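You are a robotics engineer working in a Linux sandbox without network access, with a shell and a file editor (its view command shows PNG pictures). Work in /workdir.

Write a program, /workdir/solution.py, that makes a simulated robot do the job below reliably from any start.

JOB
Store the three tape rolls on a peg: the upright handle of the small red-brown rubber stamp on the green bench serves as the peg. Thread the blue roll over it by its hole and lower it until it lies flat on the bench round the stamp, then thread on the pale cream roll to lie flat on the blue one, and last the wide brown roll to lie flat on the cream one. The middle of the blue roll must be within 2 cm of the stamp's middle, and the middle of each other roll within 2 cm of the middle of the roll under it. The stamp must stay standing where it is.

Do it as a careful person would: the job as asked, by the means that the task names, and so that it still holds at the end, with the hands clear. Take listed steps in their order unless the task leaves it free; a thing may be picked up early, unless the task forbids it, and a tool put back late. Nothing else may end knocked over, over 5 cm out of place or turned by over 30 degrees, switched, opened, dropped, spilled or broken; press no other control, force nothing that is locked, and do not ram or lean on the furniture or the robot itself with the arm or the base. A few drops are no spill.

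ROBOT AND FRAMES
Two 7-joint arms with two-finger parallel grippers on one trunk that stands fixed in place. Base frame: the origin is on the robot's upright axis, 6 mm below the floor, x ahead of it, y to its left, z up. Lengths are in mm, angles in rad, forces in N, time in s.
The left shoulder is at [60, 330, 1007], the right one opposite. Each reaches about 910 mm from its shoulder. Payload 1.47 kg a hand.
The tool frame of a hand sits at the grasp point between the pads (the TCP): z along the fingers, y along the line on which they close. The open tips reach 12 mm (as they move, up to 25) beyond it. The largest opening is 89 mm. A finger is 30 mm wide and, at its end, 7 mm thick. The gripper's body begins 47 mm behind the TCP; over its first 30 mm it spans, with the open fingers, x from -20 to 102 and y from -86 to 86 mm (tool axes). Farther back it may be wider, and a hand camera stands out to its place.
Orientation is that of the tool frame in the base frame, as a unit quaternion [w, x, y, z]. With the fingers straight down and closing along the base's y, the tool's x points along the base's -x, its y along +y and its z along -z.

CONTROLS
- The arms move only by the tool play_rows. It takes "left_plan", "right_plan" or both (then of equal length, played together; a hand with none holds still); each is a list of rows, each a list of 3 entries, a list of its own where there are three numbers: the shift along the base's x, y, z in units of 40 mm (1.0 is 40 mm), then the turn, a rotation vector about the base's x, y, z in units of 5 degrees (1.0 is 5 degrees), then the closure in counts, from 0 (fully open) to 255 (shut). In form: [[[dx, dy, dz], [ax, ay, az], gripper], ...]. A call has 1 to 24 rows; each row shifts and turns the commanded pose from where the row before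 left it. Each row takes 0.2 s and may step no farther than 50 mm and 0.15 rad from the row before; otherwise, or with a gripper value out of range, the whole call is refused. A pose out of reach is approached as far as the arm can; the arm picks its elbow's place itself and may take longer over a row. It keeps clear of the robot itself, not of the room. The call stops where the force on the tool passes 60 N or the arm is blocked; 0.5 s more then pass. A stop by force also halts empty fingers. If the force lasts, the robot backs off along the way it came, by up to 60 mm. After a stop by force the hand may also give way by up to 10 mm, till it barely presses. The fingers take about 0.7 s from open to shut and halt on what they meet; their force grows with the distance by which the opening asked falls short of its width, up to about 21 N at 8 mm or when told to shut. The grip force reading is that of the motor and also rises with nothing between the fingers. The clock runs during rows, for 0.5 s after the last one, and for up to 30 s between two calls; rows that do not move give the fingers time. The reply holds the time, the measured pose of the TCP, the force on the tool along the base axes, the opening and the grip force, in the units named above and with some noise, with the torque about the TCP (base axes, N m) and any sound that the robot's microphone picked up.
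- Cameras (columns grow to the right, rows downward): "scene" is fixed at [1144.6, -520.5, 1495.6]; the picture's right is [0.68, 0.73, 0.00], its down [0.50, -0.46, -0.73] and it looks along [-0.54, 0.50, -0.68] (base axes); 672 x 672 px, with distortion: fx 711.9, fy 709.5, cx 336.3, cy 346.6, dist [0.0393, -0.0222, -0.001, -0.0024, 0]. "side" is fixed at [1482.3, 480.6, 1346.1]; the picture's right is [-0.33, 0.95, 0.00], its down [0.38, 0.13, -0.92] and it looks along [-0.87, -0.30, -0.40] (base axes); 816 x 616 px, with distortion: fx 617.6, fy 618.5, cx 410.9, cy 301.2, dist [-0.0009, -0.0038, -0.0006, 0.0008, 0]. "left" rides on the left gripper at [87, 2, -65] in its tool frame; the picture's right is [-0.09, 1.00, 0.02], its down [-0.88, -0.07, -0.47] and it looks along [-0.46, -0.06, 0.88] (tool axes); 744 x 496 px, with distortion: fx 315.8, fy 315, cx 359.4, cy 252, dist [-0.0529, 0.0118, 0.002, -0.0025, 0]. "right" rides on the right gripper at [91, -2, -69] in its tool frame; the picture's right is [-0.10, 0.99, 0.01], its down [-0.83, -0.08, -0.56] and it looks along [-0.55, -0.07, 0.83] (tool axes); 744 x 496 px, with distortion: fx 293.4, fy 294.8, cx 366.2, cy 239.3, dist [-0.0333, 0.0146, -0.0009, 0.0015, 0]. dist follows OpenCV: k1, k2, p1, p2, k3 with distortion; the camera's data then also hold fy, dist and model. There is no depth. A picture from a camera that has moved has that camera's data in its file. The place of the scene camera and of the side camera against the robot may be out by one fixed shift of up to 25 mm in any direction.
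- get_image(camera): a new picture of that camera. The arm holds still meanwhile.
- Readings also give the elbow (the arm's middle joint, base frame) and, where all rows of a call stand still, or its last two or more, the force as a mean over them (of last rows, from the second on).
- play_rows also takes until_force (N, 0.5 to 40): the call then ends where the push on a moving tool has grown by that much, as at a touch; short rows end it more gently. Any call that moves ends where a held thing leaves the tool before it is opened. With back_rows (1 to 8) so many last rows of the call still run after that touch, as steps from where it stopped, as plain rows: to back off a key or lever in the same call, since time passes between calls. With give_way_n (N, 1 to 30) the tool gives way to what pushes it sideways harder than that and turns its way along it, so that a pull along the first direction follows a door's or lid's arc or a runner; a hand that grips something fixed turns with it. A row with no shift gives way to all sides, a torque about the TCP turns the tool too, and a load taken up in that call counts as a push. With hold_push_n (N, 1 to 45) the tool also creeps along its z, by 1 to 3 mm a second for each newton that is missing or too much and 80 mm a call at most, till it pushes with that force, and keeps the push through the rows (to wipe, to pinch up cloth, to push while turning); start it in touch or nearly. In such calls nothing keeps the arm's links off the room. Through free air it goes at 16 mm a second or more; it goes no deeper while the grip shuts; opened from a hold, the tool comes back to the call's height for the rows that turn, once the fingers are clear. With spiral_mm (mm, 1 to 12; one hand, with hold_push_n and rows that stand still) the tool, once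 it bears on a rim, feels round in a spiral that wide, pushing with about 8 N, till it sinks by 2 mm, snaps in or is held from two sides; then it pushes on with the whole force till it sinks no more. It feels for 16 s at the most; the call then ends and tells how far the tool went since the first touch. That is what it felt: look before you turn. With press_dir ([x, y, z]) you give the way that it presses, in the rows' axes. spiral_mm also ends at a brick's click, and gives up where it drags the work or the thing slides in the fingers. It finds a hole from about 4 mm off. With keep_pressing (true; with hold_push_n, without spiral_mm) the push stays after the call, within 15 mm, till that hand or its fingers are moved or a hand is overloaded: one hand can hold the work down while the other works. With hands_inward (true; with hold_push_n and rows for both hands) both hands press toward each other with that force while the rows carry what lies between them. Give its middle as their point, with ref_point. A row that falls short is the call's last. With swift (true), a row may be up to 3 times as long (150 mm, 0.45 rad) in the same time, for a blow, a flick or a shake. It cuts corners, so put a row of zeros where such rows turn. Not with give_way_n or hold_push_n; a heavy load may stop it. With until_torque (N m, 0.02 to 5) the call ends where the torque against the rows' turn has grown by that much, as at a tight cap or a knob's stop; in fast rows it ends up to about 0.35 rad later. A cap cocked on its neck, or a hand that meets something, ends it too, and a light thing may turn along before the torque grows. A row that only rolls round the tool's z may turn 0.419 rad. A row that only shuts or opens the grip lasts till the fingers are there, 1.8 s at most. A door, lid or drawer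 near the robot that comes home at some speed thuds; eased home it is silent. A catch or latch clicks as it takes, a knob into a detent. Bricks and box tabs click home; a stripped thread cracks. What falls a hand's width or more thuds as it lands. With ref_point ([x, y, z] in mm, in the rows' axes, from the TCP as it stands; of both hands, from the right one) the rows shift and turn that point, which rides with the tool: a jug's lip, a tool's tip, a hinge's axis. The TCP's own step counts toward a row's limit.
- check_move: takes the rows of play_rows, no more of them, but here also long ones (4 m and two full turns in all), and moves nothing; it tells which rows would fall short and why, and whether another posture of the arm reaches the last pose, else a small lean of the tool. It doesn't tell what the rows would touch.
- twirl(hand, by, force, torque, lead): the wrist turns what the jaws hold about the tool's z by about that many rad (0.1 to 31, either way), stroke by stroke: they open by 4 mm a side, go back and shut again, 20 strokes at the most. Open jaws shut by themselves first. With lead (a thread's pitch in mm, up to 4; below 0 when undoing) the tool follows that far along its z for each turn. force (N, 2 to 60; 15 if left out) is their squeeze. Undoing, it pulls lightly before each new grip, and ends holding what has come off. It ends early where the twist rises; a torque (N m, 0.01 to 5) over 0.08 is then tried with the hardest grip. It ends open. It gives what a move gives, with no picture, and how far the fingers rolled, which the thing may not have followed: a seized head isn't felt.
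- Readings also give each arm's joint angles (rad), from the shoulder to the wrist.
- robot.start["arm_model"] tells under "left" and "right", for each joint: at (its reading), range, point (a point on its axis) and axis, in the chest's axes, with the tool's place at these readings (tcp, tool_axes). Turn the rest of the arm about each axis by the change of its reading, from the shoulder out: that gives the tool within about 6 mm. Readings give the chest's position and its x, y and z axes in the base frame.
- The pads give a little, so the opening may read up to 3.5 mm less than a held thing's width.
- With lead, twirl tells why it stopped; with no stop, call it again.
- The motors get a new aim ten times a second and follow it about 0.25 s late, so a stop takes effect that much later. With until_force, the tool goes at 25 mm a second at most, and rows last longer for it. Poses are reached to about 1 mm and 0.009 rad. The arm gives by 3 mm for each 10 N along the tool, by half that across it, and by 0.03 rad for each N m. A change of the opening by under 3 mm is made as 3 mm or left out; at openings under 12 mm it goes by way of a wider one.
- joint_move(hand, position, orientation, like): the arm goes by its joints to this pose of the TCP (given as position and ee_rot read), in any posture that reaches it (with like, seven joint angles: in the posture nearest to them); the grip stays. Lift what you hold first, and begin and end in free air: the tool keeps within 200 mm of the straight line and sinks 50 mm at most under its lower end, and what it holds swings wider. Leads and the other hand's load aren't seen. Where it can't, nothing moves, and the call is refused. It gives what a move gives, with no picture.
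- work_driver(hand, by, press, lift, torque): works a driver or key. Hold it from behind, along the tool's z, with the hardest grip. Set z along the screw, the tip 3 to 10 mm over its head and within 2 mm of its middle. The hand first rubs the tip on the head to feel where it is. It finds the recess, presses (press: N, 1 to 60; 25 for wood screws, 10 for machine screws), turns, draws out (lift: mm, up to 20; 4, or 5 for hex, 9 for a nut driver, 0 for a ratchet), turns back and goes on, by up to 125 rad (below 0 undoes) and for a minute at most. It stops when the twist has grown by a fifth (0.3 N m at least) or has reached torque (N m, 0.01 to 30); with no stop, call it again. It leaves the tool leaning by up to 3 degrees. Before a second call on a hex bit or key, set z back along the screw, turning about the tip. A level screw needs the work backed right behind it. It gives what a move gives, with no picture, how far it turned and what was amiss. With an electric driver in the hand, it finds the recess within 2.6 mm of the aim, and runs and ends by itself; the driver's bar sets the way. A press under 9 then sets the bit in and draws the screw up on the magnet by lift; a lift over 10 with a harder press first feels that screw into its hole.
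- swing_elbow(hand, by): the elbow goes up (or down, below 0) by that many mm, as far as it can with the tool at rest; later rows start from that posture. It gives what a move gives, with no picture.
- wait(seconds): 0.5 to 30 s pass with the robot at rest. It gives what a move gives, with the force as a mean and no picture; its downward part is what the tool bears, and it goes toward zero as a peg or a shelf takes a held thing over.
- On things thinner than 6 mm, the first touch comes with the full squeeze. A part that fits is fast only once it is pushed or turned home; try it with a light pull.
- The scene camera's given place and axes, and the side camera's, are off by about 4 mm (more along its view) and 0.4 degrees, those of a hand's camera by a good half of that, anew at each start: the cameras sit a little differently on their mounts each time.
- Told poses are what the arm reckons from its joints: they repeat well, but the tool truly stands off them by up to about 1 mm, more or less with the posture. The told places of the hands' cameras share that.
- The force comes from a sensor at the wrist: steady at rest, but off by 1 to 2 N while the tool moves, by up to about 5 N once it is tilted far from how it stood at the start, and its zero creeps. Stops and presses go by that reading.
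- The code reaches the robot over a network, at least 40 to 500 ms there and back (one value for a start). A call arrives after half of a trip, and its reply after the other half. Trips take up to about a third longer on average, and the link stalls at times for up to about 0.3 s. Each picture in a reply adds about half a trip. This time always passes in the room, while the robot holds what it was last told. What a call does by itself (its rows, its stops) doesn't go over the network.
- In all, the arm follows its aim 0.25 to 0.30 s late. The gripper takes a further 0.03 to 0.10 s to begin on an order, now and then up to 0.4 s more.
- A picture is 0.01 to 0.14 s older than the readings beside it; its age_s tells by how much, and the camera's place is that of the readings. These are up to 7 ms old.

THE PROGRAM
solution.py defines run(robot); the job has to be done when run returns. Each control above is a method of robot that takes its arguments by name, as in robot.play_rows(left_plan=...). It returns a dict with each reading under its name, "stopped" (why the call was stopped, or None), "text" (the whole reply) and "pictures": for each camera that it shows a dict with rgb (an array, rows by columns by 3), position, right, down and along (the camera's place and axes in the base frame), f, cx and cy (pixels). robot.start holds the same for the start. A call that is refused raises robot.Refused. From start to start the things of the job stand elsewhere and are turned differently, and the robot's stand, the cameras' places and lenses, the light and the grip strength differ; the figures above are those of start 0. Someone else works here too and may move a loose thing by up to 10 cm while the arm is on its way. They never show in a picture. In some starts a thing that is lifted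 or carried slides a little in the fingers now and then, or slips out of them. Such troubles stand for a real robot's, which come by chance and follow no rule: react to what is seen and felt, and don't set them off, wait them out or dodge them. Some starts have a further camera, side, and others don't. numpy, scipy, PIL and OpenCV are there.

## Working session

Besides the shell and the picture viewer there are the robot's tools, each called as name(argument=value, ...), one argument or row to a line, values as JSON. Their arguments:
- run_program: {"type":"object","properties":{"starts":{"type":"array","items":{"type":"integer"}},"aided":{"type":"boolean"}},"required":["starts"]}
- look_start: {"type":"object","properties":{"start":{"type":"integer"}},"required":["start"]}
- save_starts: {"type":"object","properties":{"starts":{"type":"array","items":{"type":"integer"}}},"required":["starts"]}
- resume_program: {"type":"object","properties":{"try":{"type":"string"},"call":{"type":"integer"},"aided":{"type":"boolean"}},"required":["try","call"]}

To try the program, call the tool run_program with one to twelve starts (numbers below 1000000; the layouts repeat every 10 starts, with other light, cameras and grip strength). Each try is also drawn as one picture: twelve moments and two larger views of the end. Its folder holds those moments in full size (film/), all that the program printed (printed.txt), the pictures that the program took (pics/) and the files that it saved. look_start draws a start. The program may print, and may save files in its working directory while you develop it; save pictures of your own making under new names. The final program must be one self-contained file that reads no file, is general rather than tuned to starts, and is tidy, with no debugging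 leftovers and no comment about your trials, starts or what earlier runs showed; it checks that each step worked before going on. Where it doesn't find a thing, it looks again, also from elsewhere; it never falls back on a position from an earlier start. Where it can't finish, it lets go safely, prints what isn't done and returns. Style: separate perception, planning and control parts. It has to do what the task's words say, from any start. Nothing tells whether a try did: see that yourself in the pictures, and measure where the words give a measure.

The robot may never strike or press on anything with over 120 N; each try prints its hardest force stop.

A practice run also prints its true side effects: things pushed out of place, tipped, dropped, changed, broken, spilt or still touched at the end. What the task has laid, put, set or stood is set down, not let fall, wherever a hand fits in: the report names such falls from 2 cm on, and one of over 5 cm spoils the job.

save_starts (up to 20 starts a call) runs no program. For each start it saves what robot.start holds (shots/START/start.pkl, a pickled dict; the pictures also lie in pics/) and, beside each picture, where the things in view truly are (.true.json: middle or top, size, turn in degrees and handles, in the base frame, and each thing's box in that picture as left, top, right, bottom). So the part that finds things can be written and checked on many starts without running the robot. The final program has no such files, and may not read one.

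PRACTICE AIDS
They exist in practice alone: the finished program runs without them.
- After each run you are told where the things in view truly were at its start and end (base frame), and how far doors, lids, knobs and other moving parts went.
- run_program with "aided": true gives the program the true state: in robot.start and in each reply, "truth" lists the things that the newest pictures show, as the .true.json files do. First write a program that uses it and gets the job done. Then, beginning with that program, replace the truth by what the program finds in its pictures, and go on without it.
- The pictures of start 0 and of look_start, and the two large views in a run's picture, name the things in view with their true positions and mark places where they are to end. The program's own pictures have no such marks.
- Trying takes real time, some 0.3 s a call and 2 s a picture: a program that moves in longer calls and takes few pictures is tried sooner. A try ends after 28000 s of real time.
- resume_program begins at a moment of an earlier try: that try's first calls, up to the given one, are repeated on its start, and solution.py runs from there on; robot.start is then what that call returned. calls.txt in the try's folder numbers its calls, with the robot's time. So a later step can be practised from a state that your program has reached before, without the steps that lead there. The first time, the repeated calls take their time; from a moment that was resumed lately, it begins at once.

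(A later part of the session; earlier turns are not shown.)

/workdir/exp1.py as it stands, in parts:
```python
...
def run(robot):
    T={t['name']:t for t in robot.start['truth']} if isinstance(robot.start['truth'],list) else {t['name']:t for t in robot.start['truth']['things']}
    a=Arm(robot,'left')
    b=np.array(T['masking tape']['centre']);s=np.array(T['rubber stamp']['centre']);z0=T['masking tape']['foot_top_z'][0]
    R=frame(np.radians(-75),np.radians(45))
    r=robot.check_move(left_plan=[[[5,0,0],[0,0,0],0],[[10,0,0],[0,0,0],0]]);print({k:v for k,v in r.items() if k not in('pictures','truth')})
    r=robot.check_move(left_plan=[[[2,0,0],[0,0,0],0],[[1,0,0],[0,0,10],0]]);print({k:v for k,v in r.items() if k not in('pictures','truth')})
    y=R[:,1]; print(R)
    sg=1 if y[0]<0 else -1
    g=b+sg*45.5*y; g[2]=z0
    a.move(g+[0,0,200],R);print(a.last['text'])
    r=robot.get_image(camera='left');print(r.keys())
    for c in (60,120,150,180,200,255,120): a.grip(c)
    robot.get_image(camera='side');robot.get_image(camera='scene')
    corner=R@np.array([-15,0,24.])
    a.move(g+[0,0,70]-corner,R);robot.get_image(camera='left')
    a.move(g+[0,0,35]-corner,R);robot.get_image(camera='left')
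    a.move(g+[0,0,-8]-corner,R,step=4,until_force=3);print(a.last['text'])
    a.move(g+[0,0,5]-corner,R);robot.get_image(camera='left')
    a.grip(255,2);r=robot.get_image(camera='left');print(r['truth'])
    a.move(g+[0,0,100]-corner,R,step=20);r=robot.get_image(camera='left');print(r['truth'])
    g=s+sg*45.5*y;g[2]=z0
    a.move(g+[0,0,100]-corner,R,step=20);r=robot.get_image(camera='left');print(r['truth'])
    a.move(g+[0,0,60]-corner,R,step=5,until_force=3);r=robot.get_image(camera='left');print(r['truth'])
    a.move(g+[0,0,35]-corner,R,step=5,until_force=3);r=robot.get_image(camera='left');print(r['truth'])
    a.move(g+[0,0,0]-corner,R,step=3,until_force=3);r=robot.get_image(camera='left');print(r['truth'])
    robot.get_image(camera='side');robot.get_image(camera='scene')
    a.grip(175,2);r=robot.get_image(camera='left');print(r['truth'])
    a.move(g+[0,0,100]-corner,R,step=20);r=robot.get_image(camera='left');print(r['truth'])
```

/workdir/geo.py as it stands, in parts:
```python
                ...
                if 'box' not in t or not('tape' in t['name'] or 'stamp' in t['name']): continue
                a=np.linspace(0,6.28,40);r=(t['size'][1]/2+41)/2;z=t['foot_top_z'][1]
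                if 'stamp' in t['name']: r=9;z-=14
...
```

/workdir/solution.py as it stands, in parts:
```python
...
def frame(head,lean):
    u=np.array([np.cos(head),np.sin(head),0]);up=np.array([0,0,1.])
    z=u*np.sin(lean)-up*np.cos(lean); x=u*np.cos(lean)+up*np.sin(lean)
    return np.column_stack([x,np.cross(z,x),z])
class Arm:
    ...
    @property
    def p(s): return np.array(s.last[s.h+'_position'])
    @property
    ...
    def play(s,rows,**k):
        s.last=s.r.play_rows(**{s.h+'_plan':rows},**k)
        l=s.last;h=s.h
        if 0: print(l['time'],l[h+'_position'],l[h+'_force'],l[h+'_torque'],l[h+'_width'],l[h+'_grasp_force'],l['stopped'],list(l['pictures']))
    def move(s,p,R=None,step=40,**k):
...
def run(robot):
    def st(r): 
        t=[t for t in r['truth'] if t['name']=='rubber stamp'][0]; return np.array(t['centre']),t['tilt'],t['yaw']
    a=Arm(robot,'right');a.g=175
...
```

View /workdir/v/a.png

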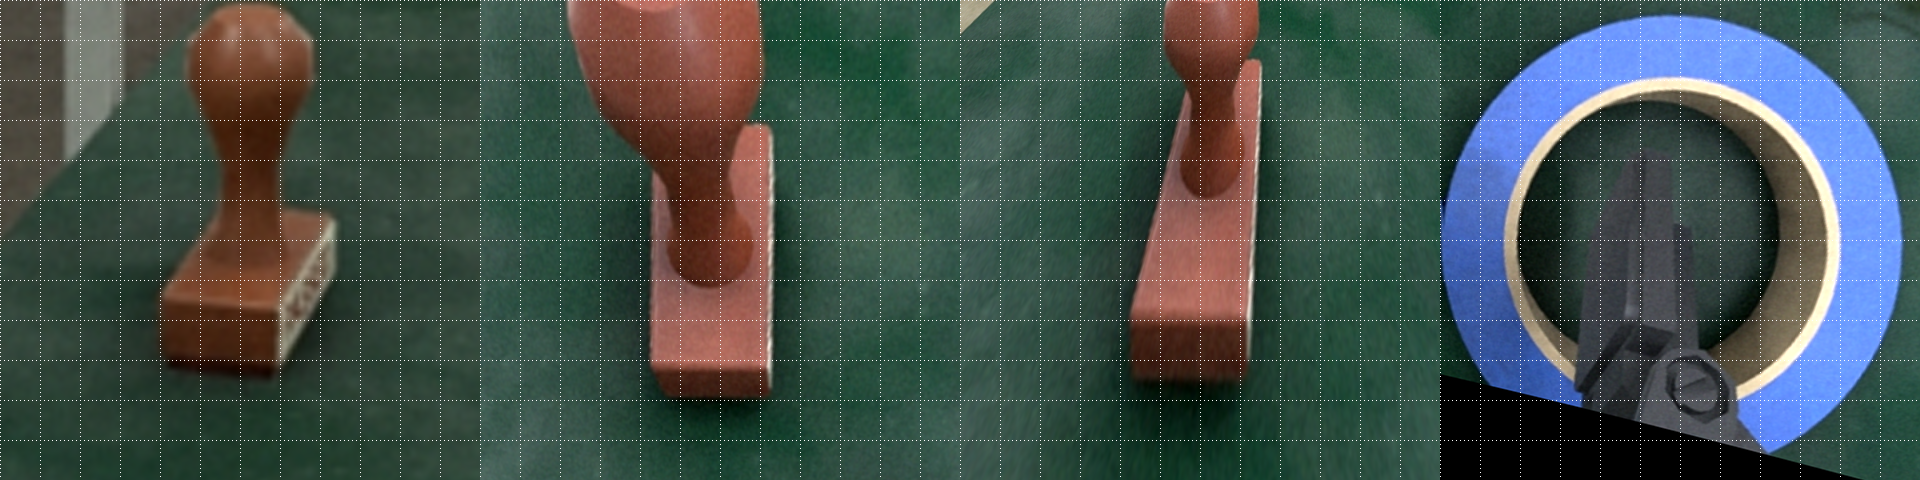

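```bash
cd /workdir; mkdir -p src; cat > src/0_model.py <<'E'
"""Thread three tape rolls over the handle of a rubber stamp.

Each roll is pinched by its wall, one finger in its hole. The hand leans along the
wall, which keeps its knuckles off the stamp's knob and lets its camera look down
through the hole. Lengths are in mm, angles in rad, places in the base frame.
"""
from dataclasses import dataclass, field, replace
from itertools import product

import cv2
import numpy as np
from scipy import fft, ndimage
from scipy.optimize import least_squares
from scipy.spatial.transform import Rotation

# ======================================================================================
# Shapes
# ======================================================================================

UP = np.array([0.0, 0.0, 1.0])
HANDS = {"left": 1, "right": -1}

# Nominal sizes. They seed the fits; the sizes that count are measured.
ORDER = ("blue", "cream", "brown")
HOLE_RADIUS = 38.0
ROLL_RADIUS = {"blue": 56.0, "cream": 49.0, "brown": 50.5}
ROLL_HEIGHT = {"blue": 25.0, "cream": 24.0, "brown": 48.0}
BLOCK_HALF = np.array([31.0, 15.0])
BLOCK_LEVELS = (3.5, 18.5)
HANDLE_LEVELS = np.array([19.0, 27.0, 36.0, 44.0, 54.0, 63.0, 70.0, 78.0])
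HANDLE_RADII = np.array([11.0, 7.5, 7.0, 8.5, 13.5, 16.0, 15.0, 8.0])

# The gripper, in its tool frame. A finger's sections: (z, thickness behind the pad).
FULL_OPENING = 89.0
FINGER_HALF_WIDTH = 15.0
FINGER_SECTIONS = ((24.0, 7.0), (12.0, 8.0), (8.0, 13.0), (-14.0, 14.0), (-36.0, 34.0),
                   (-50.0, 40.0))
FINGER_CORNER = np.array([-FINGER_HALF_WIDTH, 0.0, FINGER_SECTIONS[0][0]])


class Setback(Exception):
    """A step did not go as planned."""


def unit(vector):
    return vector / np.linalg.norm(vector, axis=-1, keepdims=True)


def level_direction(angle):
    return np.stack([np.cos(angle), np.sin(angle), np.zeros_like(angle)], axis=-1)


def level_distance(a, b):
    return np.linalg.norm((a - b)[..., :2], axis=-1)


def spokes(count):
    return level_direction(np.linspace(0, 2 * np.pi, count, endpoint=False))


def turn_between(a, b):
    """The smallest rotation that takes direction a to direction b."""
    return Rotation.from_quat([*np.cross(a, b), 1 + a @ b]).as_matrix()


def column_distance(beside, above):
    """Signed distance to an upright column, from the distances to its side and top."""
    outside = np.hypot(np.maximum(beside, 0), np.maximum(above, 0))
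    return outside + np.minimum(np.maximum(beside, above), 0)


@dataclass(frozen=True)
class Pose:
    position: np.ndarray
    axes: np.ndarray

    def place(self, points):
        return self.position + points @ self.axes.T

    def inverse(self):
        return Pose(-self.position @ self.axes, self.axes.T)

    def shifted(self, shift):
        return Pose(self.position + shift, self.axes)


@dataclass(frozen=True)
class Roll:
    name: str
    top: np.ndarray  # middle of the upper face
    inner: float
    outer: float
    axis: np.ndarray = field(default_factory=UP.copy)

    @property
    def height(self):
        return ROLL_HEIGHT[self.name] * self.outer / ROLL_RADIUS[self.name]

    @property
    def foot(self):
        return self.top - self.height * self.axis

    @property
    def tilt(self):
        return np.arccos(min(self.axis[2], 1.0))

    def radials(self, count):
        return spokes(count) @ turn_between(UP, self.axis).T

    def moved(self, pose):
        return replace(self, top=pose.place(self.top), axis=pose.axes @ self.axis)

    def lying_on(self, point):
        return replace(self, top=point + self.height * UP, axis=UP)

    def convex_parts(self, margin=0.0):
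        rim = (self.outer + margin) * self.radials(32)
        return [np.vstack([self.top + rim, self.foot + rim])]

    def distance(self, points):
        along = (points - self.top) @ self.axis
        across = np.linalg.norm(np.cross(points - self.top, self.axis), axis=-1)
        return column_distance(across - self.outer, along)


@dataclass(frozen=True)
class Stamp:
    foot: np.ndarray  # middle of the underside
    yaw: float  # direction of the block's long side
    scale: float = 1.0

    @property
    def top(self):
        return self.foot + self.scale * HANDLE_LEVELS[-1] * UP

    @property
    def pose(self):
        return Pose(self.foot, Rotation.from_rotvec(self.yaw * UP).as_matrix())

    def convex_parts(self, margin=0.0):
        long, short = BLOCK_HALF + margin
        block = np.array(list(product((-long, long), (-short, short), BLOCK_LEVELS)))
        rings = [(radius + margin) * spokes(32) + level * UP
                 for level, radius in zip(HANDLE_LEVELS, HANDLE_RADII)]
        parts = [block] + [np.vstack(pair) for pair in zip(rings, rings[1:])]
        return [self.pose.place(self.scale * part) for part in parts]

    def distance(self, points):
        local = self.pose.inverse().place(points) / self.scale
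        x, y, z = np.moveaxis(local, -1, 0)
        beside = column_distance(abs(x) - BLOCK_HALF[0], abs(y) - BLOCK_HALF[1])
        block = column_distance(beside, z - BLOCK_LEVELS[1])
        handle = column_distance(np.hypot(x, y) - HANDLE_RADII.max(), z - HANDLE_LEVELS[-1])
        return self.scale * np.minimum(block, handle)


def finger_parts(opening, margin=0.0):
    """Corner points of the convex pieces of both fingers, in the tool frame."""
    parts = []
    for side in (-1, 1):
        sections = [[(edge * (FINGER_HALF_WIDTH + margin), side * (opening / 2 + y), z + margin)
                     for edge in (-1, 0, 1) for y in (-margin, thickness + margin)]
                    for z, thickness in FINGER_SECTIONS]
        parts += [np.array(a + b) for a, b in zip(sections, sections[1:])]
    return parts


def hand_points(opening):
    """Points over the fingers, body, camera and wrist, in the tool frame."""
    half = opening / 2 + 42
    body = list(product((-20, 20), np.linspace(-half, half, 7), (-47, -77)))
    camera = list(product((70, 110), (-25, 25), (-47, -95)))
    wrist = [spokes(12) * (42, 55, 0) + z * UP for z in range(-80, -261, -45)]
    return np.vstack([*finger_parts(opening), body, camera, *wrist])


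E
cat > src/1_perception.py <<'E'
# ======================================================================================
# Perception
# ======================================================================================

WORK_AREA = ((380.0, 1040.0), (-620.0, 660.0))  # x and y ranges that are searched
MAP_CELL = 5.0


def work_grid(cell, level):
    x, y = np.meshgrid(*(np.arange(*span, cell) for span in WORK_AREA), indexing="ij")
    return np.stack([x, y, np.full_like(x, level)], axis=-1)


def white_balance(picture):
    """Channel gains that make the bright, pale parts of a picture grey."""
    rgb = cv2.blur(picture["rgb"].astype(np.float32), (5, 5)).reshape(-1, 3)
    pale = rgb[(rgb.max(axis=1) < 245) & (rgb.max(axis=1) < 1.3 * rgb.min(axis=1))]
    if len(pale) < 500:
        return np.ones(3, np.float32)
    bright = pale[pale.sum(axis=1) >= np.percentile(pale.sum(axis=1), 90)]
    return 1 / np.median(bright / bright.mean(axis=1, keepdims=True), axis=0)


def redness(rgb):
    return np.log((rgb[..., 0] + 4) / (rgb[..., 1] + 4))


def blueness(rgb):
    return np.log((rgb[..., 2] + 4) / (rgb[..., :2].max(axis=-1) + 4))


def is_green(rgb):
    return (redness(rgb) < -0.1) & (blueness(rgb) < 0.02)


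class View:
    """A picture with its camera's model and a mask of the pixels that may be used."""

    def __init__(self, picture, gains):
        self.rgb = cv2.GaussianBlur(picture["rgb"].astype(np.float32), (0, 0), 0.7) * gains
        self.position = np.array(picture["position"], float)
        self.axes = np.array([picture[key] for key in ("right", "down", "along")], float)
        self.focal = np.array([picture["f"], picture.get("fy", picture["f"])], float)
        self.middle = np.array([picture["cx"], picture["cy"]], float)
        self.dist = np.array(picture.get("dist", np.zeros(5)), float)
        self.usable = np.zeros(self.rgb.shape[:2], np.uint8)
        self.usable[2:-2, 2:-2] = 1

    def _distort(self, flat):
        k1, k2, p1, p2, k3 = self.dist
        x, y = flat[..., 0], flat[..., 1]
        r2 = np.minimum(x * x + y * y, 1.2 * np.sum((self.middle / self.focal) ** 2))
        gain = 1 + r2 * (k1 + r2 * (k2 + r2 * k3))
        return np.stack([x * gain + 2 * p1 * x * y + p2 * (r2 + 2 * x * x),
                         y * gain + 2 * p2 * x * y + p1 * (r2 + 2 * y * y)], axis=-1)

    def pixels(self, points):
        local = (points - self.position) @ self.axes.T
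        flat = np.clip(local[..., :2] / np.maximum(local[..., 2:], 1.0), -5, 5)
        return self._distort(flat) * self.focal + self.middle

    def rays(self, pixels):
        flat = seen = (pixels - self.middle) / self.focal
        for _ in range(8):
            flat = flat + seen - self._distort(flat)
        return flat @ self.axes[:2] + self.axes[2]

    def pixel_size(self, point):
        return max((point - self.position) @ self.axes[2], 1.0) / self.focal[0]

    def sample(self, pixels):
        """The colours at the pixels, and which of them may be used."""
        shape = pixels.shape[:-1]
        spots = pixels.astype(np.float32).reshape(-1, shape[-1], 2)
        rgb = cv2.remap(self.rgb, spots, None, cv2.INTER_LINEAR,
                        borderMode=cv2.BORDER_REPLICATE)
        usable = cv2.remap(self.usable, spots, None, cv2.INTER_NEAREST)
        return rgb.reshape(*shape, 3), usable.reshape(shape) > 0

    def colours(self, points):
        return self.sample(self.pixels(points))

    def silhouette(self, parts):
        mask = np.zeros_like(self.usable)
        for part in parts:
            hull = cv2.convexHull(np.round(8 * self.pixels(part)).astype(np.int32))
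            cv2.fillConvexPoly(mask, hull, 1, shift=3)
        return mask

    def without(self, parts):
        """The same view, less the pixels that the given convex parts cover."""
        view = copy(self)
        view.usable = self.usable & (1 - self.silhouette(parts))
        return view


def strongest_rise(profiles, offsets):
    """For each profile: where it rises most, favouring its middle, and how steeply."""
    slope = np.gradient(ndimage.gaussian_filter1d(profiles, 1.0, axis=1), offsets, axis=1)
    favour = np.exp(-0.5 * (offsets / offsets[-1]) ** 2)
    best = np.argmax((slope * favour)[:, 1:-1], axis=1) + 1
    rows = np.arange(len(profiles))
    for _ in range(2):
        uphill = np.argmax([slope[rows, best + k] for k in (-1, 0, 1)], axis=0) - 1
        best = np.clip(best + uphill, 1, len(offsets) - 2)
    before, peak, after = (slope[rows, best + k] for k in (-1, 0, 1))
    fraction = 0.5 * (after - before) / np.maximum(2 * peak - before - after, 1e-6)
    where = offsets[best] + np.clip(fraction, -1, 1) * (offsets[1] - offsets[0])
    return where, np.where(peak >= np.maximum(before, after), peak, 0.0)


# ---- Bench ---------------------------------------------------------------------------

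def bench_level(views):
    """The height at which the green parts of two views fall on one another."""
    def agreement(level):
        (a, seen_a), (b, seen_b) = (view.colours(work_grid(8.0, level)) for view in views)
        a, b = is_green(a)[seen_a & seen_b], is_green(b)[seen_a & seen_b]
        if min(a.sum(), b.sum(), (~a).sum(), (~b).sum()) < 100:
            return -1.0
        return np.corrcoef(a, b)[0, 1]

    return max(views[0].position[2] - np.arange(200, 560, 6.0), key=agreement)


class BenchMap:
    """Where the bench ends, and where things stand on it that are no part of the job."""

    def __init__(self, views, level, known):
        self.grid = work_grid(MAP_CELL, level)
        green = np.zeros(self.grid.shape[:2], bool)
        seen = green.copy()
        parts = [part for thing in known for part in thing.convex_parts(margin=8.0)]
        for view in views:
            rgb, usable = view.without(parts).colours(self.grid)
            green |= usable & is_green(cv2.blur(rgb, (2, 2)))
            seen |= usable
        green = ndimage.binary_opening(green, iterations=2)
        bench = np.zeros(green.shape, np.uint8)
        if green.any():
            cv2.fillConvexPoly(bench, cv2.convexHull(cv2.findNonZero(green.astype(np.uint8))), 1)
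        self._inland = MAP_CELL * ndimage.distance_transform_edt(bench)
        clutter = ndimage.binary_opening(seen & ~green & (self._inland > 25), iterations=2)
        self._room = MAP_CELL * ndimage.distance_transform_edt(~clutter)

    def _read(self, chart, points):
        cells = (points[:, :2] - self.grid[0, 0, :2]) / MAP_CELL
        return ndimage.map_coordinates(chart, cells.T, order=1, mode="nearest")

    def inland(self, points):
        """How far inside the bench's edge the points are."""
        return self._read(self._inland, points)

    def room(self, points):
        """How far the points are from the nearest strange thing, seen from above."""
        return self._read(self._room, points)


# ---- Rolls ---------------------------------------------------------------------------

def tape_colour(views, roll):
    """Which roll the upper face looks like, or None."""
    ring = roll.top + (0.35 * roll.inner + 0.65 * roll.outer) * roll.radials(60)
    looks = []
    for view in views:
        rgb, usable = view.colours(ring)
        if usable.mean() > 0.3:
            colour = np.median(rgb[usable], axis=0)
            looks.append((blueness(colour), redness(colour)))
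    if not looks:
        return None
    blue, red = np.mean(looks, axis=0)
    if blue > 0.1:
        return "blue"
    if red < -0.15 or red > 0.4:
        return None
    return "brown" if red > 0.07 else "cream"


def roll_guesses(view, name, level):
    """Pairs of concentric level circles near that height that look like the roll."""
    cell, scales = 2.0, np.arange(0.88, 1.26, 0.04)
    grid = work_grid(cell, level)
    rgb, usable = view.colours(grid)
    along_x, along_y = np.gradient(np.log(cv2.GaussianBlur(rgb, (0, 0), 0.6) + 15), axis=(0, 1))
    slope = along_x + 1j * along_y
    edges = usable * (slope ** 2).sum(axis=-1) / ((abs(slope) ** 2).sum(axis=-1) + 0.004)
    spectrum = fft.fft2(edges.astype(np.complex64))
    rows, columns = (cell * count * fft.fftfreq(count) for count in edges.shape)
    offset = (rows[:, None] + 1j * columns).astype(np.complex64)
    reach, facing = abs(offset), np.exp(-2j * np.angle(offset))

    def circle_score(radius):
        ring = np.maximum(1 - abs(reach - np.float32(radius)) / cell, 0)
        return fft.ifft2(spectrum * fft.fft2(ring * facing / ring.sum())).real

    scores = np.array([np.minimum(circle_score(scale * HOLE_RADIUS),
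                                  circle_score(scale * ROLL_RADIUS[name])) for scale in scales])
    best = scores.max(axis=0)
    guesses = []
    for i, j in np.argwhere((best == ndimage.maximum_filter(best, 25)) & (best > 0.22)):
        top = view.position + (grid[i, j] - view.position) / scales[scores[:, i, j].argmax()]
        guess = Roll(name, top, HOLE_RADIUS, ROLL_RADIUS[name])
        if tape_colour([view], guess) == name:
            guesses.append((best[i, j], guess))
    return [guess for _, guess in sorted(guesses, key=lambda pair: -pair[0])[:3]]


def rim_edges(view, roll, span):
    """Rays to the two rims of the upper face, which rim each meets, and how many were sought."""
    pixel = view.pixel_size(roll.top)
    span = max(span, 2.5 * pixel)
    offsets = np.linspace(-span, span, 2 * int(span / (0.6 * pixel)) + 1)
    radials = roll.radials(120)
    rays, is_outer, sought = [], [], 0
    for outer, radius in enumerate((roll.inner, roll.outer)):
        rgb, usable = view.colours(roll.top + (radius + offsets[:, None]) * radials[:, None])
        shade = np.log(rgb[..., 2 if outer and roll.name == "blue" else 0] + 60)
        where, steepness = strongest_rise(-shade if outer else shade, offsets)
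        found = usable.all(axis=1) & (steepness * pixel > 0.012)
        points = roll.top + (radius + where[found, None]) * radials[found]
        rays.append(points - view.position)
        is_outer.append(np.full(found.sum(), bool(outer)))
        sought += usable.all(axis=1).sum()
    return np.vstack(rays), np.concatenate(is_outer), sought


def fit_roll(views, guess, tilting=False, spans=(7.0, 4.0, 2.0, 1.2)):
    """Fit the upper face's rims; gives the roll and the share of the rims that agrees.

    A single view keeps the guess's size, several views measure it.
    """
    firm = 1e3
    size_weight = 0.5 if len(views) > 1 else firm
    tilt_weight = 0.02 if tilting else firm
    weights = np.array([0.01, 0.01, 0.01, size_weight, size_weight, tilt_weight, tilt_weight])

    def changed(change):
        return replace(guess, top=guess.top + change[:3], inner=guess.inner + change[3],
                       outer=guess.outer + change[4],
                       axis=unit(guess.axis + np.append(change[5:] / guess.outer, 0)))

    def misses(change, edges):
        roll, result = changed(change), []
        for view, (rays, is_outer, _) in zip(views, edges):
            to_top = roll.top - view.position
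            hits = rays * ((to_top @ roll.axis) / (rays @ roll.axis))[:, None] - to_top
            miss = np.linalg.norm(hits, axis=1) - np.where(is_outer, roll.outer, roll.inner)
            result.append(miss / view.pixel_size(roll.top))
        return np.concatenate(result)

    def residuals(change, edges, slack):
        return np.append(softened(misses(change, edges), slack), weights * change)

    change = np.zeros(7)
    for span in spans:
        edges = [rim_edges(view, changed(change), span) for view in views]
        if sum(len(rays) for rays, _, _ in edges) < 50:
            return guess, 0.0
        change = least_squares(residuals, change, args=(edges, 0.4 * span), x_scale="jac",
                               max_nfev=25).x
    agreeing = np.sum(abs(misses(change, edges)) < 1.2)
    return changed(change), agreeing / sum(sought for _, _, sought in edges)


def softened(misses, slack):
    """Residuals whose squares add up to a loss that discounts outliers."""
    return np.sign(misses) * slack * np.sqrt(np.log1p((misses / slack) ** 2))


# ---- Stamp ---------------------------------------------------------------------------

def stamp_guesses(view, level):
    """Red blobs that have the outline of the stamp standing at that height."""
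    red = ndimage.binary_opening((redness(view.rgb) > 0.36) & (view.usable > 0))
    count, labels, stats, middles = cv2.connectedComponentsWithStats(red.astype(np.uint8))
    guesses = []
    for label in range(1, count):
        ray = view.rays(middles[label])
        if stats[label, cv2.CC_STAT_AREA] < 80 or ray[2] > -0.1:
            continue
        middle = view.position + ray * (level + 32 - view.position[2]) / ray[2]
        if not all(low < value < high for value, (low, high) in zip(middle, WORK_AREA)):
            continue
        blob, matches = labels == label, []
        for yaw in np.arange(0, np.pi, np.pi / 12):
            guess = Stamp(middle - 32 * UP, yaw)
            drawn = np.argwhere(view.silhouette(guess.convex_parts()) & view.usable)
            if not len(drawn):
                continue
            ray = view.rays(drawn.mean(axis=0)[::-1])
            drawn_at = view.position + ray * (middle[2] - view.position[2]) / ray[2]
            guess = replace(guess, foot=guess.foot + middle - drawn_at)
            mask = (view.silhouette(guess.convex_parts()) & view.usable) > 0
            matches.append(((mask & blob).sum() / (mask | blob).sum(), guess))
        guesses += sorted(matches, key=lambda pair: -pair[0])[:1]
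    return [guess for overlap, guess in sorted(guesses, key=lambda pair: -pair[0])
            if overlap > 0.45]


def outline_edges(view, stamp, span):
    """Rays to the stamp's outline against the bench, and how many were sought."""
    contours, _ = cv2.findContours(view.silhouette(stamp.convex_parts()), cv2.RETR_EXTERNAL,
                                   cv2.CHAIN_APPROX_NONE)
    outline = max(contours, key=len, default=[])
    if len(outline) < 30:
        return np.empty((0, 3)), 0
    outline = ndimage.gaussian_filter1d(outline[:, 0].astype(float), 1.5, axis=0, mode="wrap")
    tangents = unit(np.roll(outline, -1, axis=0) - np.roll(outline, 1, axis=0) + 1e-9)
    normals = tangents[:, ::-1] * (-1, 1)
    span = max(span / view.pixel_size(stamp.top), 3.0)
    offsets = np.linspace(-span, span, 2 * int(span / 0.6) + 1)
    rgb, usable = view.sample(outline[:, None] + offsets[:, None] * normals[:, None])
    where, steepness = strongest_rise(0.6 * rgb[..., 1] - rgb[..., 0], offsets)
    edge = outline + where[:, None] * normals
    inside, outside = (view.sample(edge + step * normals)[0] for step in (-2.5, 3.0))
    found = usable.all(axis=1) & (steepness > 2) & is_green(outside) & ~is_green(inside)
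    return view.rays(edge[found]), usable.all(axis=1).sum()


def outline_misses(view, rays, stamp):
    """By how many pixels each ray passes outside the stamp."""
    origin = stamp.pose.inverse().place(view.position) / stamp.scale
    rays = rays @ stamp.pose.axes

    def crossings(levels):
        steps = (levels - origin[2]) / rays[:, 2:]
        return origin[0] + steps * rays[:, :1], origin[1] + steps * rays[:, 1:2]

    x, y = crossings(np.linspace(*BLOCK_LEVELS, 16))
    block = np.maximum(abs(x) - BLOCK_HALF[0], abs(y) - BLOCK_HALF[1])
    levels = np.arange(HANDLE_LEVELS[0], HANDLE_LEVELS[-1] + 0.5)
    handle = np.hypot(*crossings(levels)) - np.interp(levels, HANDLE_LEVELS, HANDLE_RADII)
    nearest = np.minimum(block.min(axis=1), handle.min(axis=1))
    return nearest * stamp.scale / view.pixel_size((stamp.foot + stamp.top) / 2)


def fit_stamp(views, guess, spans=(6.0, 3.0, 1.5, 1.5)):
    """Fit the stamp's outline; gives the stamp and the share of the outline that agrees.

    A single view keeps the guess's size and height, several views measure them.
    """
    weights = np.array([0.01, 0.01, 0.1, 0.1, 0.5] if len(views) > 1 else
                       [0.01, 0.01, 1e3, 0.1, 1e3])

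    def changed(change):
        return Stamp(guess.foot + change[:3], guess.yaw + change[3] / BLOCK_HALF[0],
                     guess.scale + change[4] / BLOCK_HALF[0])

    def misses(change, edges):
        return np.concatenate([outline_misses(view, rays, changed(change))
                               for view, (rays, _) in zip(views, edges)])

    def residuals(change, edges, slack):
        return np.append(softened(misses(change, edges), slack), weights * change)

    change = np.zeros(5)
    for span in spans:
        edges = [outline_edges(view, changed(change), span) for view in views]
        if sum(len(rays) for rays, _ in edges) < 25:
            return guess, 0.0
        change = least_squares(residuals, change, args=(edges, 0.5 * span), x_scale="jac",
                               max_nfev=25).x
    agreeing = np.sum(abs(misses(change, edges)) < 1.5)
    return changed(change), agreeing / sum(sought for _, sought in edges)


E
sed -i 's/^from dataclasses/from copy import copy\nfrom dataclasses/' src/0_model.py
cat > src/2_planning.py <<'E'
# ======================================================================================
# Planning
# ======================================================================================

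LEAN = np.radians(50)
HOVER = 18.0  # the fingertips' height over a roll before they go down
HEADROOM = 14.0  # a carried roll's height over the knob
WIDE_PLAY, NARROW_PLAY = 28.0, 7.0  # by how much the fingers open wider than the grip


@dataclass(frozen=True)
class Plan:
    hand: str
    side: int  # which wall is pinched, along the tool's y
    pick_heading: float
    place_heading: float
    play: float


def hand_axes(heading, lean=LEAN):
    """The tool's axes with the fingers pointing down and along the heading, camera on top."""
    ahead = level_direction(heading)
    x = np.cos(lean) * ahead + np.sin(lean) * UP
    z = np.sin(lean) * ahead - np.cos(lean) * UP
    return np.column_stack([x, np.cross(z, x), z])


def grip_depth(roll):
    """How far the fingers' lowest corner goes under the roll's upper face."""
    return min(roll.height - 7.0, 22.0)


def grip_width(roll):
    """The opening on the wall; the inner pad lies across the hole as a chord."""
    half_chord = grip_depth(roll) / np.sin(2 * LEAN) - 2.0
    return roll.outer - np.sqrt(roll.inner ** 2 - half_chord ** 2)


def grip_pose(roll, heading, side):
    axes, depth = hand_axes(heading), grip_depth(roll)
    corner = (side * (roll.outer - grip_width(roll) / 2) * axes[:, 1] - depth * UP
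              - depth / np.tan(2 * LEAN) * level_direction(heading))
    tilt = turn_between(UP, roll.axis)
    return Pose(roll.top + tilt @ (corner - axes @ FINGER_CORNER), tilt @ axes)


def hover_pose(roll, heading, side):
    return grip_pose(roll, heading, side).shifted((grip_depth(roll) + HOVER) * roll.axis)


def holding_pose(held, heading, foot):
    """The pose that has the held roll (given in the tool frame) level, its underside at foot."""
    axes = hand_axes(heading)
    axes = turn_between(axes @ held.axis, UP) @ axes
    return Pose(foot - axes @ held.foot, axes)


def viewing_pose(point, heading, back, height, aside=0.0):
    axes = hand_axes(heading)
    return Pose(point - back * level_direction(heading) + height * UP + aside * axes[:, 1], axes)


class Reach:
    """A rough measure of how well one arm takes a pose."""

    def __init__(self, start, hand):
        model = start["arm_model"][hand]
        joints, tcp = np.array(model["point"]), np.array(model["tcp"])
        shoulder, elbow, wrist = joints[0], joints[3], joints[4]
        along = unit(tcp - joints[6])
        self.outward = HANDS[hand]
        self.shoulder = shoulder @ np.array(start["chest axes"]) + start["chest position"]
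        self.span = np.linalg.norm(elbow - shoulder) + np.linalg.norm(wrist - elbow)
        self.hand_length = (tcp - wrist) @ along
        self.wrist_offset = np.linalg.norm(np.cross(tcp - wrist, along))

    def station(self, ahead, outward, inward_degrees, lean=LEAN):
        """A pose at the shoulder's height."""
        return Pose(self.shoulder + (ahead, self.outward * outward, 0),
                    hand_axes(-self.outward * np.radians(inward_degrees), lean))

    def cost(self, pose):
        """Low where the arm is not stretched and the wrist is bent inward."""
        fingers = pose.axes[:, 2]
        heel = pose.position - self.hand_length * fingers
        to_elbow = (self.shoulder - heel) / 2 + 80 * UP
        wrist = heel + self.wrist_offset * unit(to_elbow - (to_elbow @ fingers) * fingers)
        spare = self.span - np.linalg.norm(wrist - self.shoulder)
        out = pose.position - self.shoulder
        bend = self.outward * np.degrees(np.arctan2(np.cross(fingers, out)[2],
                                                    fingers[:2] @ out[:2]))
        if spare < 15 or not (0 if spare < 70 else 25) <= bend <= 100:
            return np.inf
        return (max(70 - spare, 0) / 25) ** 2 + ((bend - 50) / 35) ** 2


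def clearance(pose, opening, things):
    points = pose.place(hand_points(opening))
    return min((thing.distance(points).min() for thing in things), default=np.inf)


def clutter_cost(pose, bench):
    """Strange things may be tall, so the hand had better not be over them."""
    crowding = np.maximum(1 - bench.room(pose.place(hand_points(50.0))) / 45, 0)
    return 12 * crowding.max() ** 2 + 60 * crowding.mean()


def pick_options(roll, side, reach, others, bench):
    """(cost, heading, play) for each way to take the roll by that wall."""
    for heading in np.radians(np.arange(-120, 121, 10)):
        pose = grip_pose(roll, heading, side)
        cost = reach.cost(pose)
        if np.isinf(cost):
            continue
        cost += clutter_cost(pose, bench)
        for play, least, extra in ((WIDE_PLAY, 6.0, 0.0), (NARROW_PLAY, -1.0, 8.0)):
            gap = clearance(pose, grip_width(roll) + play, others)
            if gap > least:
                yield cost + extra + (max(25 - gap, 0) / 8) ** 2, heading, play
                break


def place_options(goal, headings, side, reach, others, bench):
    """(cost, heading) for each of the (cost, heading) with which the roll can be laid there."""
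    for cost, heading in headings:
        pose = grip_pose(goal, heading, side)
        cost += reach.cost(pose)
        if np.isinf(cost):
            continue
        gap = clearance(pose, grip_width(goal) + NARROW_PLAY, others)
        if gap > 3.0:
            yield cost + clutter_cost(pose, bench) + (max(20 - gap, 0) / 8) ** 2, heading


def any_heading():
    return [(0.0, heading) for heading in np.radians(np.arange(-120, 121, 10))]


def headings_along(stamp):
    """Beside the stamp's block a finger has room only along its long sides."""
    return [((skew / 6) ** 2, stamp.yaw + np.radians(half_turn + skew))
            for half_turn in (0, 180) for skew in (-12, -8, -4, 0, 4, 8, 12)]


def ranked_plans(roll, goal, headings, reaches, around_roll, around_goal, bench):
    """The ways to bring the roll to the goal with one hand, best first."""
    plans = []
    for (hand, reach), side in product(reaches.items(), (-1, 1)):
        picks = sorted(pick_options(roll, side, reach, around_roll, bench))[:4]
        places = sorted(place_options(goal, headings, side, reach, around_goal, bench))[:4]
        for (pick_cost, pick, play), (place_cost, place) in product(picks, places):
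            cost = pick_cost + place_cost + 1 - np.cos(pick - place)
            plans.append((cost, Plan(hand, side, pick, place, play)))
    return [plan for _, plan in sorted(plans, key=lambda pair: pair[0])]


def free_spots(roll, others, bench):
    """Places on the bench where the roll has room all round, and how much it has."""
    spots = bench.grid[::3, ::3].reshape(-1, 3)
    gaps = [bench.inland(spots) + 25, bench.room(spots)]
    gaps += [thing.distance(spots) for thing in others]
    room = np.min(gaps, axis=0) - roll.outer
    return spots[room > 30], room[room > 30]


E
cat > src/3_control.py <<'E'
# ======================================================================================
# Control
# ======================================================================================

ROW_SHIFT, ROW_TURN, ROWS_PER_CALL = 40.0, np.radians(5), 24
FREE_STEP, CARRY_STEP, GUARDED_STEP, TOUCH_STEP = 35.0, 20.0, 5.0, 1.5  # mm a row
TOUCH_FORCE = 3.0


class Arm:
    """One arm with its gripper."""

    def __init__(self, robot, hand):
        self.robot, self.hand = robot, hand
        self.reading = robot.start
        self.closure = 0

    @property
    def pose(self):
        w, x, y, z = self.reading[f"{self.hand}_ee_rot"]
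        return Pose(np.array(self.reading[f"{self.hand}_position"], float),
                    Rotation.from_quat([x, y, z, w]).as_matrix())

    @property
    def opening(self):
        return self.reading[f"{self.hand}_width"]

    def _row(self, shift=(0, 0, 0), turn=(0, 0, 0)):
        return [[float(part / ROW_SHIFT) for part in shift],
                [float(part / ROW_TURN) for part in turn], self.closure]

    def _play(self, rows, **options):
        """Play the rows; tells why they were stopped, if they were."""
        for first in range(0, len(rows), ROWS_PER_CALL):
            plan = {f"{self.hand}_plan": rows[first:first + ROWS_PER_CALL]}
            self.reading = self.robot.play_rows(**plan, **options)
            if self.reading["stopped"]:
                return self.reading["stopped"]
        return None

    @staticmethod
    def _between(start, end):
        turn = Rotation.from_matrix(end.axes @ start.axes.T).as_rotvec()
        return end.position - start.position, turn

    def can_follow(self, poses):
        rows = [self._row(*self._between(*pair)) for pair in zip([self.pose, *poses], poses)]
        return "fall short" not in self.robot.check_move(**{f"{self.hand}_plan": rows})["text"]

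    def move(self, pose, step=FREE_STEP):
        """Go straight to the pose, easing in and out, and come to rest."""
        shift, turn = self._between(self.pose, pose)
        full_rows = max(np.linalg.norm(shift), 300 * np.linalg.norm(turn)) / step
        shares = np.convolve(np.ones(int(full_rows) + 1), np.ones(3 if full_rows > 0.5 else 1))
        rows = [self._row(share * shift, share * turn) for share in shares / shares.sum()]
        stopped = self._play(rows + [self._row()])
        if stopped:
            raise Setback(stopped)
        shift, turn = self._between(self.pose, pose)
        if np.linalg.norm(shift) > 8 or np.linalg.norm(turn) > 0.08:
            raise Setback(f"the {self.hand} hand fell short of its pose")

    def feel(self, shift, step):
        """Shift slowly until something is touched; tells whether it was."""
        count = int(np.linalg.norm(shift) / step) + 1
        return bool(self._play([self._row(shift / count)] * count, until_force=TOUCH_FORCE))

    def open_to(self, opening):
        self.closure = int(np.clip(round(255 * (1 - opening / FULL_OPENING)), 0, 255))
        self._play([self._row()] * 2)


class Cameras:
    """Takes colour-corrected views; a hand's own fingers are masked out of them."""

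    def __init__(self, robot):
        self.robot = robot
        self.gains = {camera: white_balance(picture)
                      for camera, picture in robot.start["pictures"].items()}
        self.fixed = [camera for camera in self.gains if camera not in HANDS]

    def view(self, camera):
        picture = self.robot.get_image(camera=camera)["pictures"][camera]
        if camera not in self.gains:
            self.gains[camera] = white_balance(picture)
        return View(picture, self.gains[camera])

    def hand_view(self, arm):
        fingers = [arm.pose.place(part) for part in finger_parts(arm.opening, margin=3.0)]
        return self.view(arm.hand).without(fingers)


E
cat > src/aided_job.py <<'E'
import pickle
NAMES={'masking tape':'blue','clear tape roll':'cream','brown tape roll':'brown','rubber stamp':'stamp'}
def run(robot):
    np.set_printoptions(precision=1,suppress=True)
    arms={h:Arm(robot,h) for h in HANDS};reaches={h:Reach(robot.start,h) for h in HANDS};cams=Cameras(robot)
    T={};log=[];raw={}
    def upd(tr):
        for t in tr:
            n=NAMES.get(t['name'])
            if n: raw[n]=t
            if n=='stamp': T[n]=Stamp(np.array([*t['centre'][:2],t['foot_top_z'][0]]),np.radians(t['yaw']))
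            elif n: T[n]=Roll(n,np.array([*t['centre'][:2],t['foot_top_z'][1]]),38,ROLL_RADIUS[n])
    upd(robot.start['truth'])
    gi=robot.get_image
    def look(a,tag,name=None):
        r=gi(camera=a.hand);upd(r['truth']);p=r['pictures'][a.hand]
        log.append(dict(tag=tag,name=name,hand=a.hand,pos=a.pose.position,axes=a.pose.axes,opening=a.opening,truth=dict(raw),cam=np.array(p['position'])))
        pickle.dump(log,open('log.pkl','wb'))
        if name: print(a.reading['time'],tag,name,a.pose.position,a.opening,raw[name]['centre'],raw[name]['tilt'],a.reading[a.hand+'_joint angles'],a.reading[a.hand+'_elbow'])
        return View(p,cams.gains[a.hand]).without([a.pose.place(q) for q in finger_parts(a.opening,3.)])
    for h,a in arms.items():
        a.move(Pose(reaches[h].station(400,-50,0).position+30*UP,a.pose.axes))
    for h,a in arms.items():
        a.closure=230
        a.move(reaches[h].station(450,-70,100,LEAN/2))
    for name in ORDER+(None,):
        for h,a in arms.items(): a.closure=230;a.move(reaches[h].station(500,-130,45))
        views=[look(a,'lookout') for a in arms.values()]
        if not name: break
        st=T['stamp'];print('level',bench_level(views),st.foot[2])
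        bench=BenchMap(views,st.foot[2],list(T.values()))
        k=ORDER.index(name);roll=T[name];seat=st.foot if k==0 else T[ORDER[k-1]].top
        goal=roll.lying_on(seat)
        plans=ranked_plans(roll,goal,headings_along(st) if k==0 else any_heading(),reaches,[t for n,t in T.items() if n!=name],[T[n] for n in ORDER[k+1:]],bench)
        for plan in plans[:10]:
            a=arms[plan.hand];g=grip_pose(roll,plan.pick_heading,plan.side);p=grip_pose(goal,plan.place_heading,plan.side)
            o=[h for h in HANDS if h!=plan.hand][0];arms[o].move(reaches[o].station(450,70,45))
            ok=a.can_follow([p.shifted(120*UP),g.shifted(120*UP),g,g.shifted(95*UP),p.shifted(95*UP),p]);print(plan,ok)
            if ok: break
        else: print('NO PLAN');continue
        a.move(viewing_pose(st.top,plan.place_heading,110,60,plan.side*40));look(a,'peg1',name)
        a.move(viewing_pose(T['stamp'].top,plan.place_heading,55,45,plan.side*10));look(a,'peg2',name)
        a.closure=int(255*(1-(grip_width(roll)+plan.play)/89))
        a.move(viewing_pose(roll.foot,plan.pick_heading,70,150,plan.side*20));look(a,'roll1',name)
        for i in range(3):
            roll=T[name];hp=hover_pose(roll,plan.pick_heading,plan.side)
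            a.move(hp.shifted((st.top[2]+45-hp.position[2])*UP));a.move(hp);look(a,'roll2',name)
            if np.linalg.norm(T[name].top-roll.top)<3: break
            print('MOVED');a.move(hp.shifted(70*UP))
        print(a.feel(-(HOVER+grip_depth(roll))*UP,GUARDED_STEP))
        a.open_to(0);look(a,'grip',name);print('width',a.opening,grip_width(roll))
        held=roll.moved(grip_pose(roll,plan.pick_heading,plan.side).inverse())
        try:
            a.move(a.pose.shifted(92*UP),CARRY_STEP);look(a,'lift',name)
            st=T['stamp'];seat=st.foot if k==0 else T[ORDER[k-1]].top
            a.move(holding_pose(held,plan.place_heading,st.top+HEADROOM*UP),CARRY_STEP);look(a,'above',name)
            a.move(holding_pose(held,plan.place_heading,seat+(30 if k==0 else 12)*UP),10);look(a,'mid',name)
            print(a.feel(-(36 if k==0 else 18)*UP,TOUCH_STEP),a.reading['stopped'])
            a.open_to(a.opening+5);print(a.opening,a.reading[a.hand+'_grasp_force'])
            a.move(a.pose.shifted(25*UP+2*plan.side*a.pose.axes[:,1]),8)
            a.move(a.pose.shifted(80*UP+15*plan.side*a.pose.axes[:,1]))
        except Setback as e:
            print('SETBACK',e,a.reading['text']);look(a,'lost',name);robot.wait(seconds=2);look(a,'lost',name);robot.get_image(camera='scene');return
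E
cat src/[0-3]*.py src/aided_job.py > solution.py
```

```text
(no output)
```

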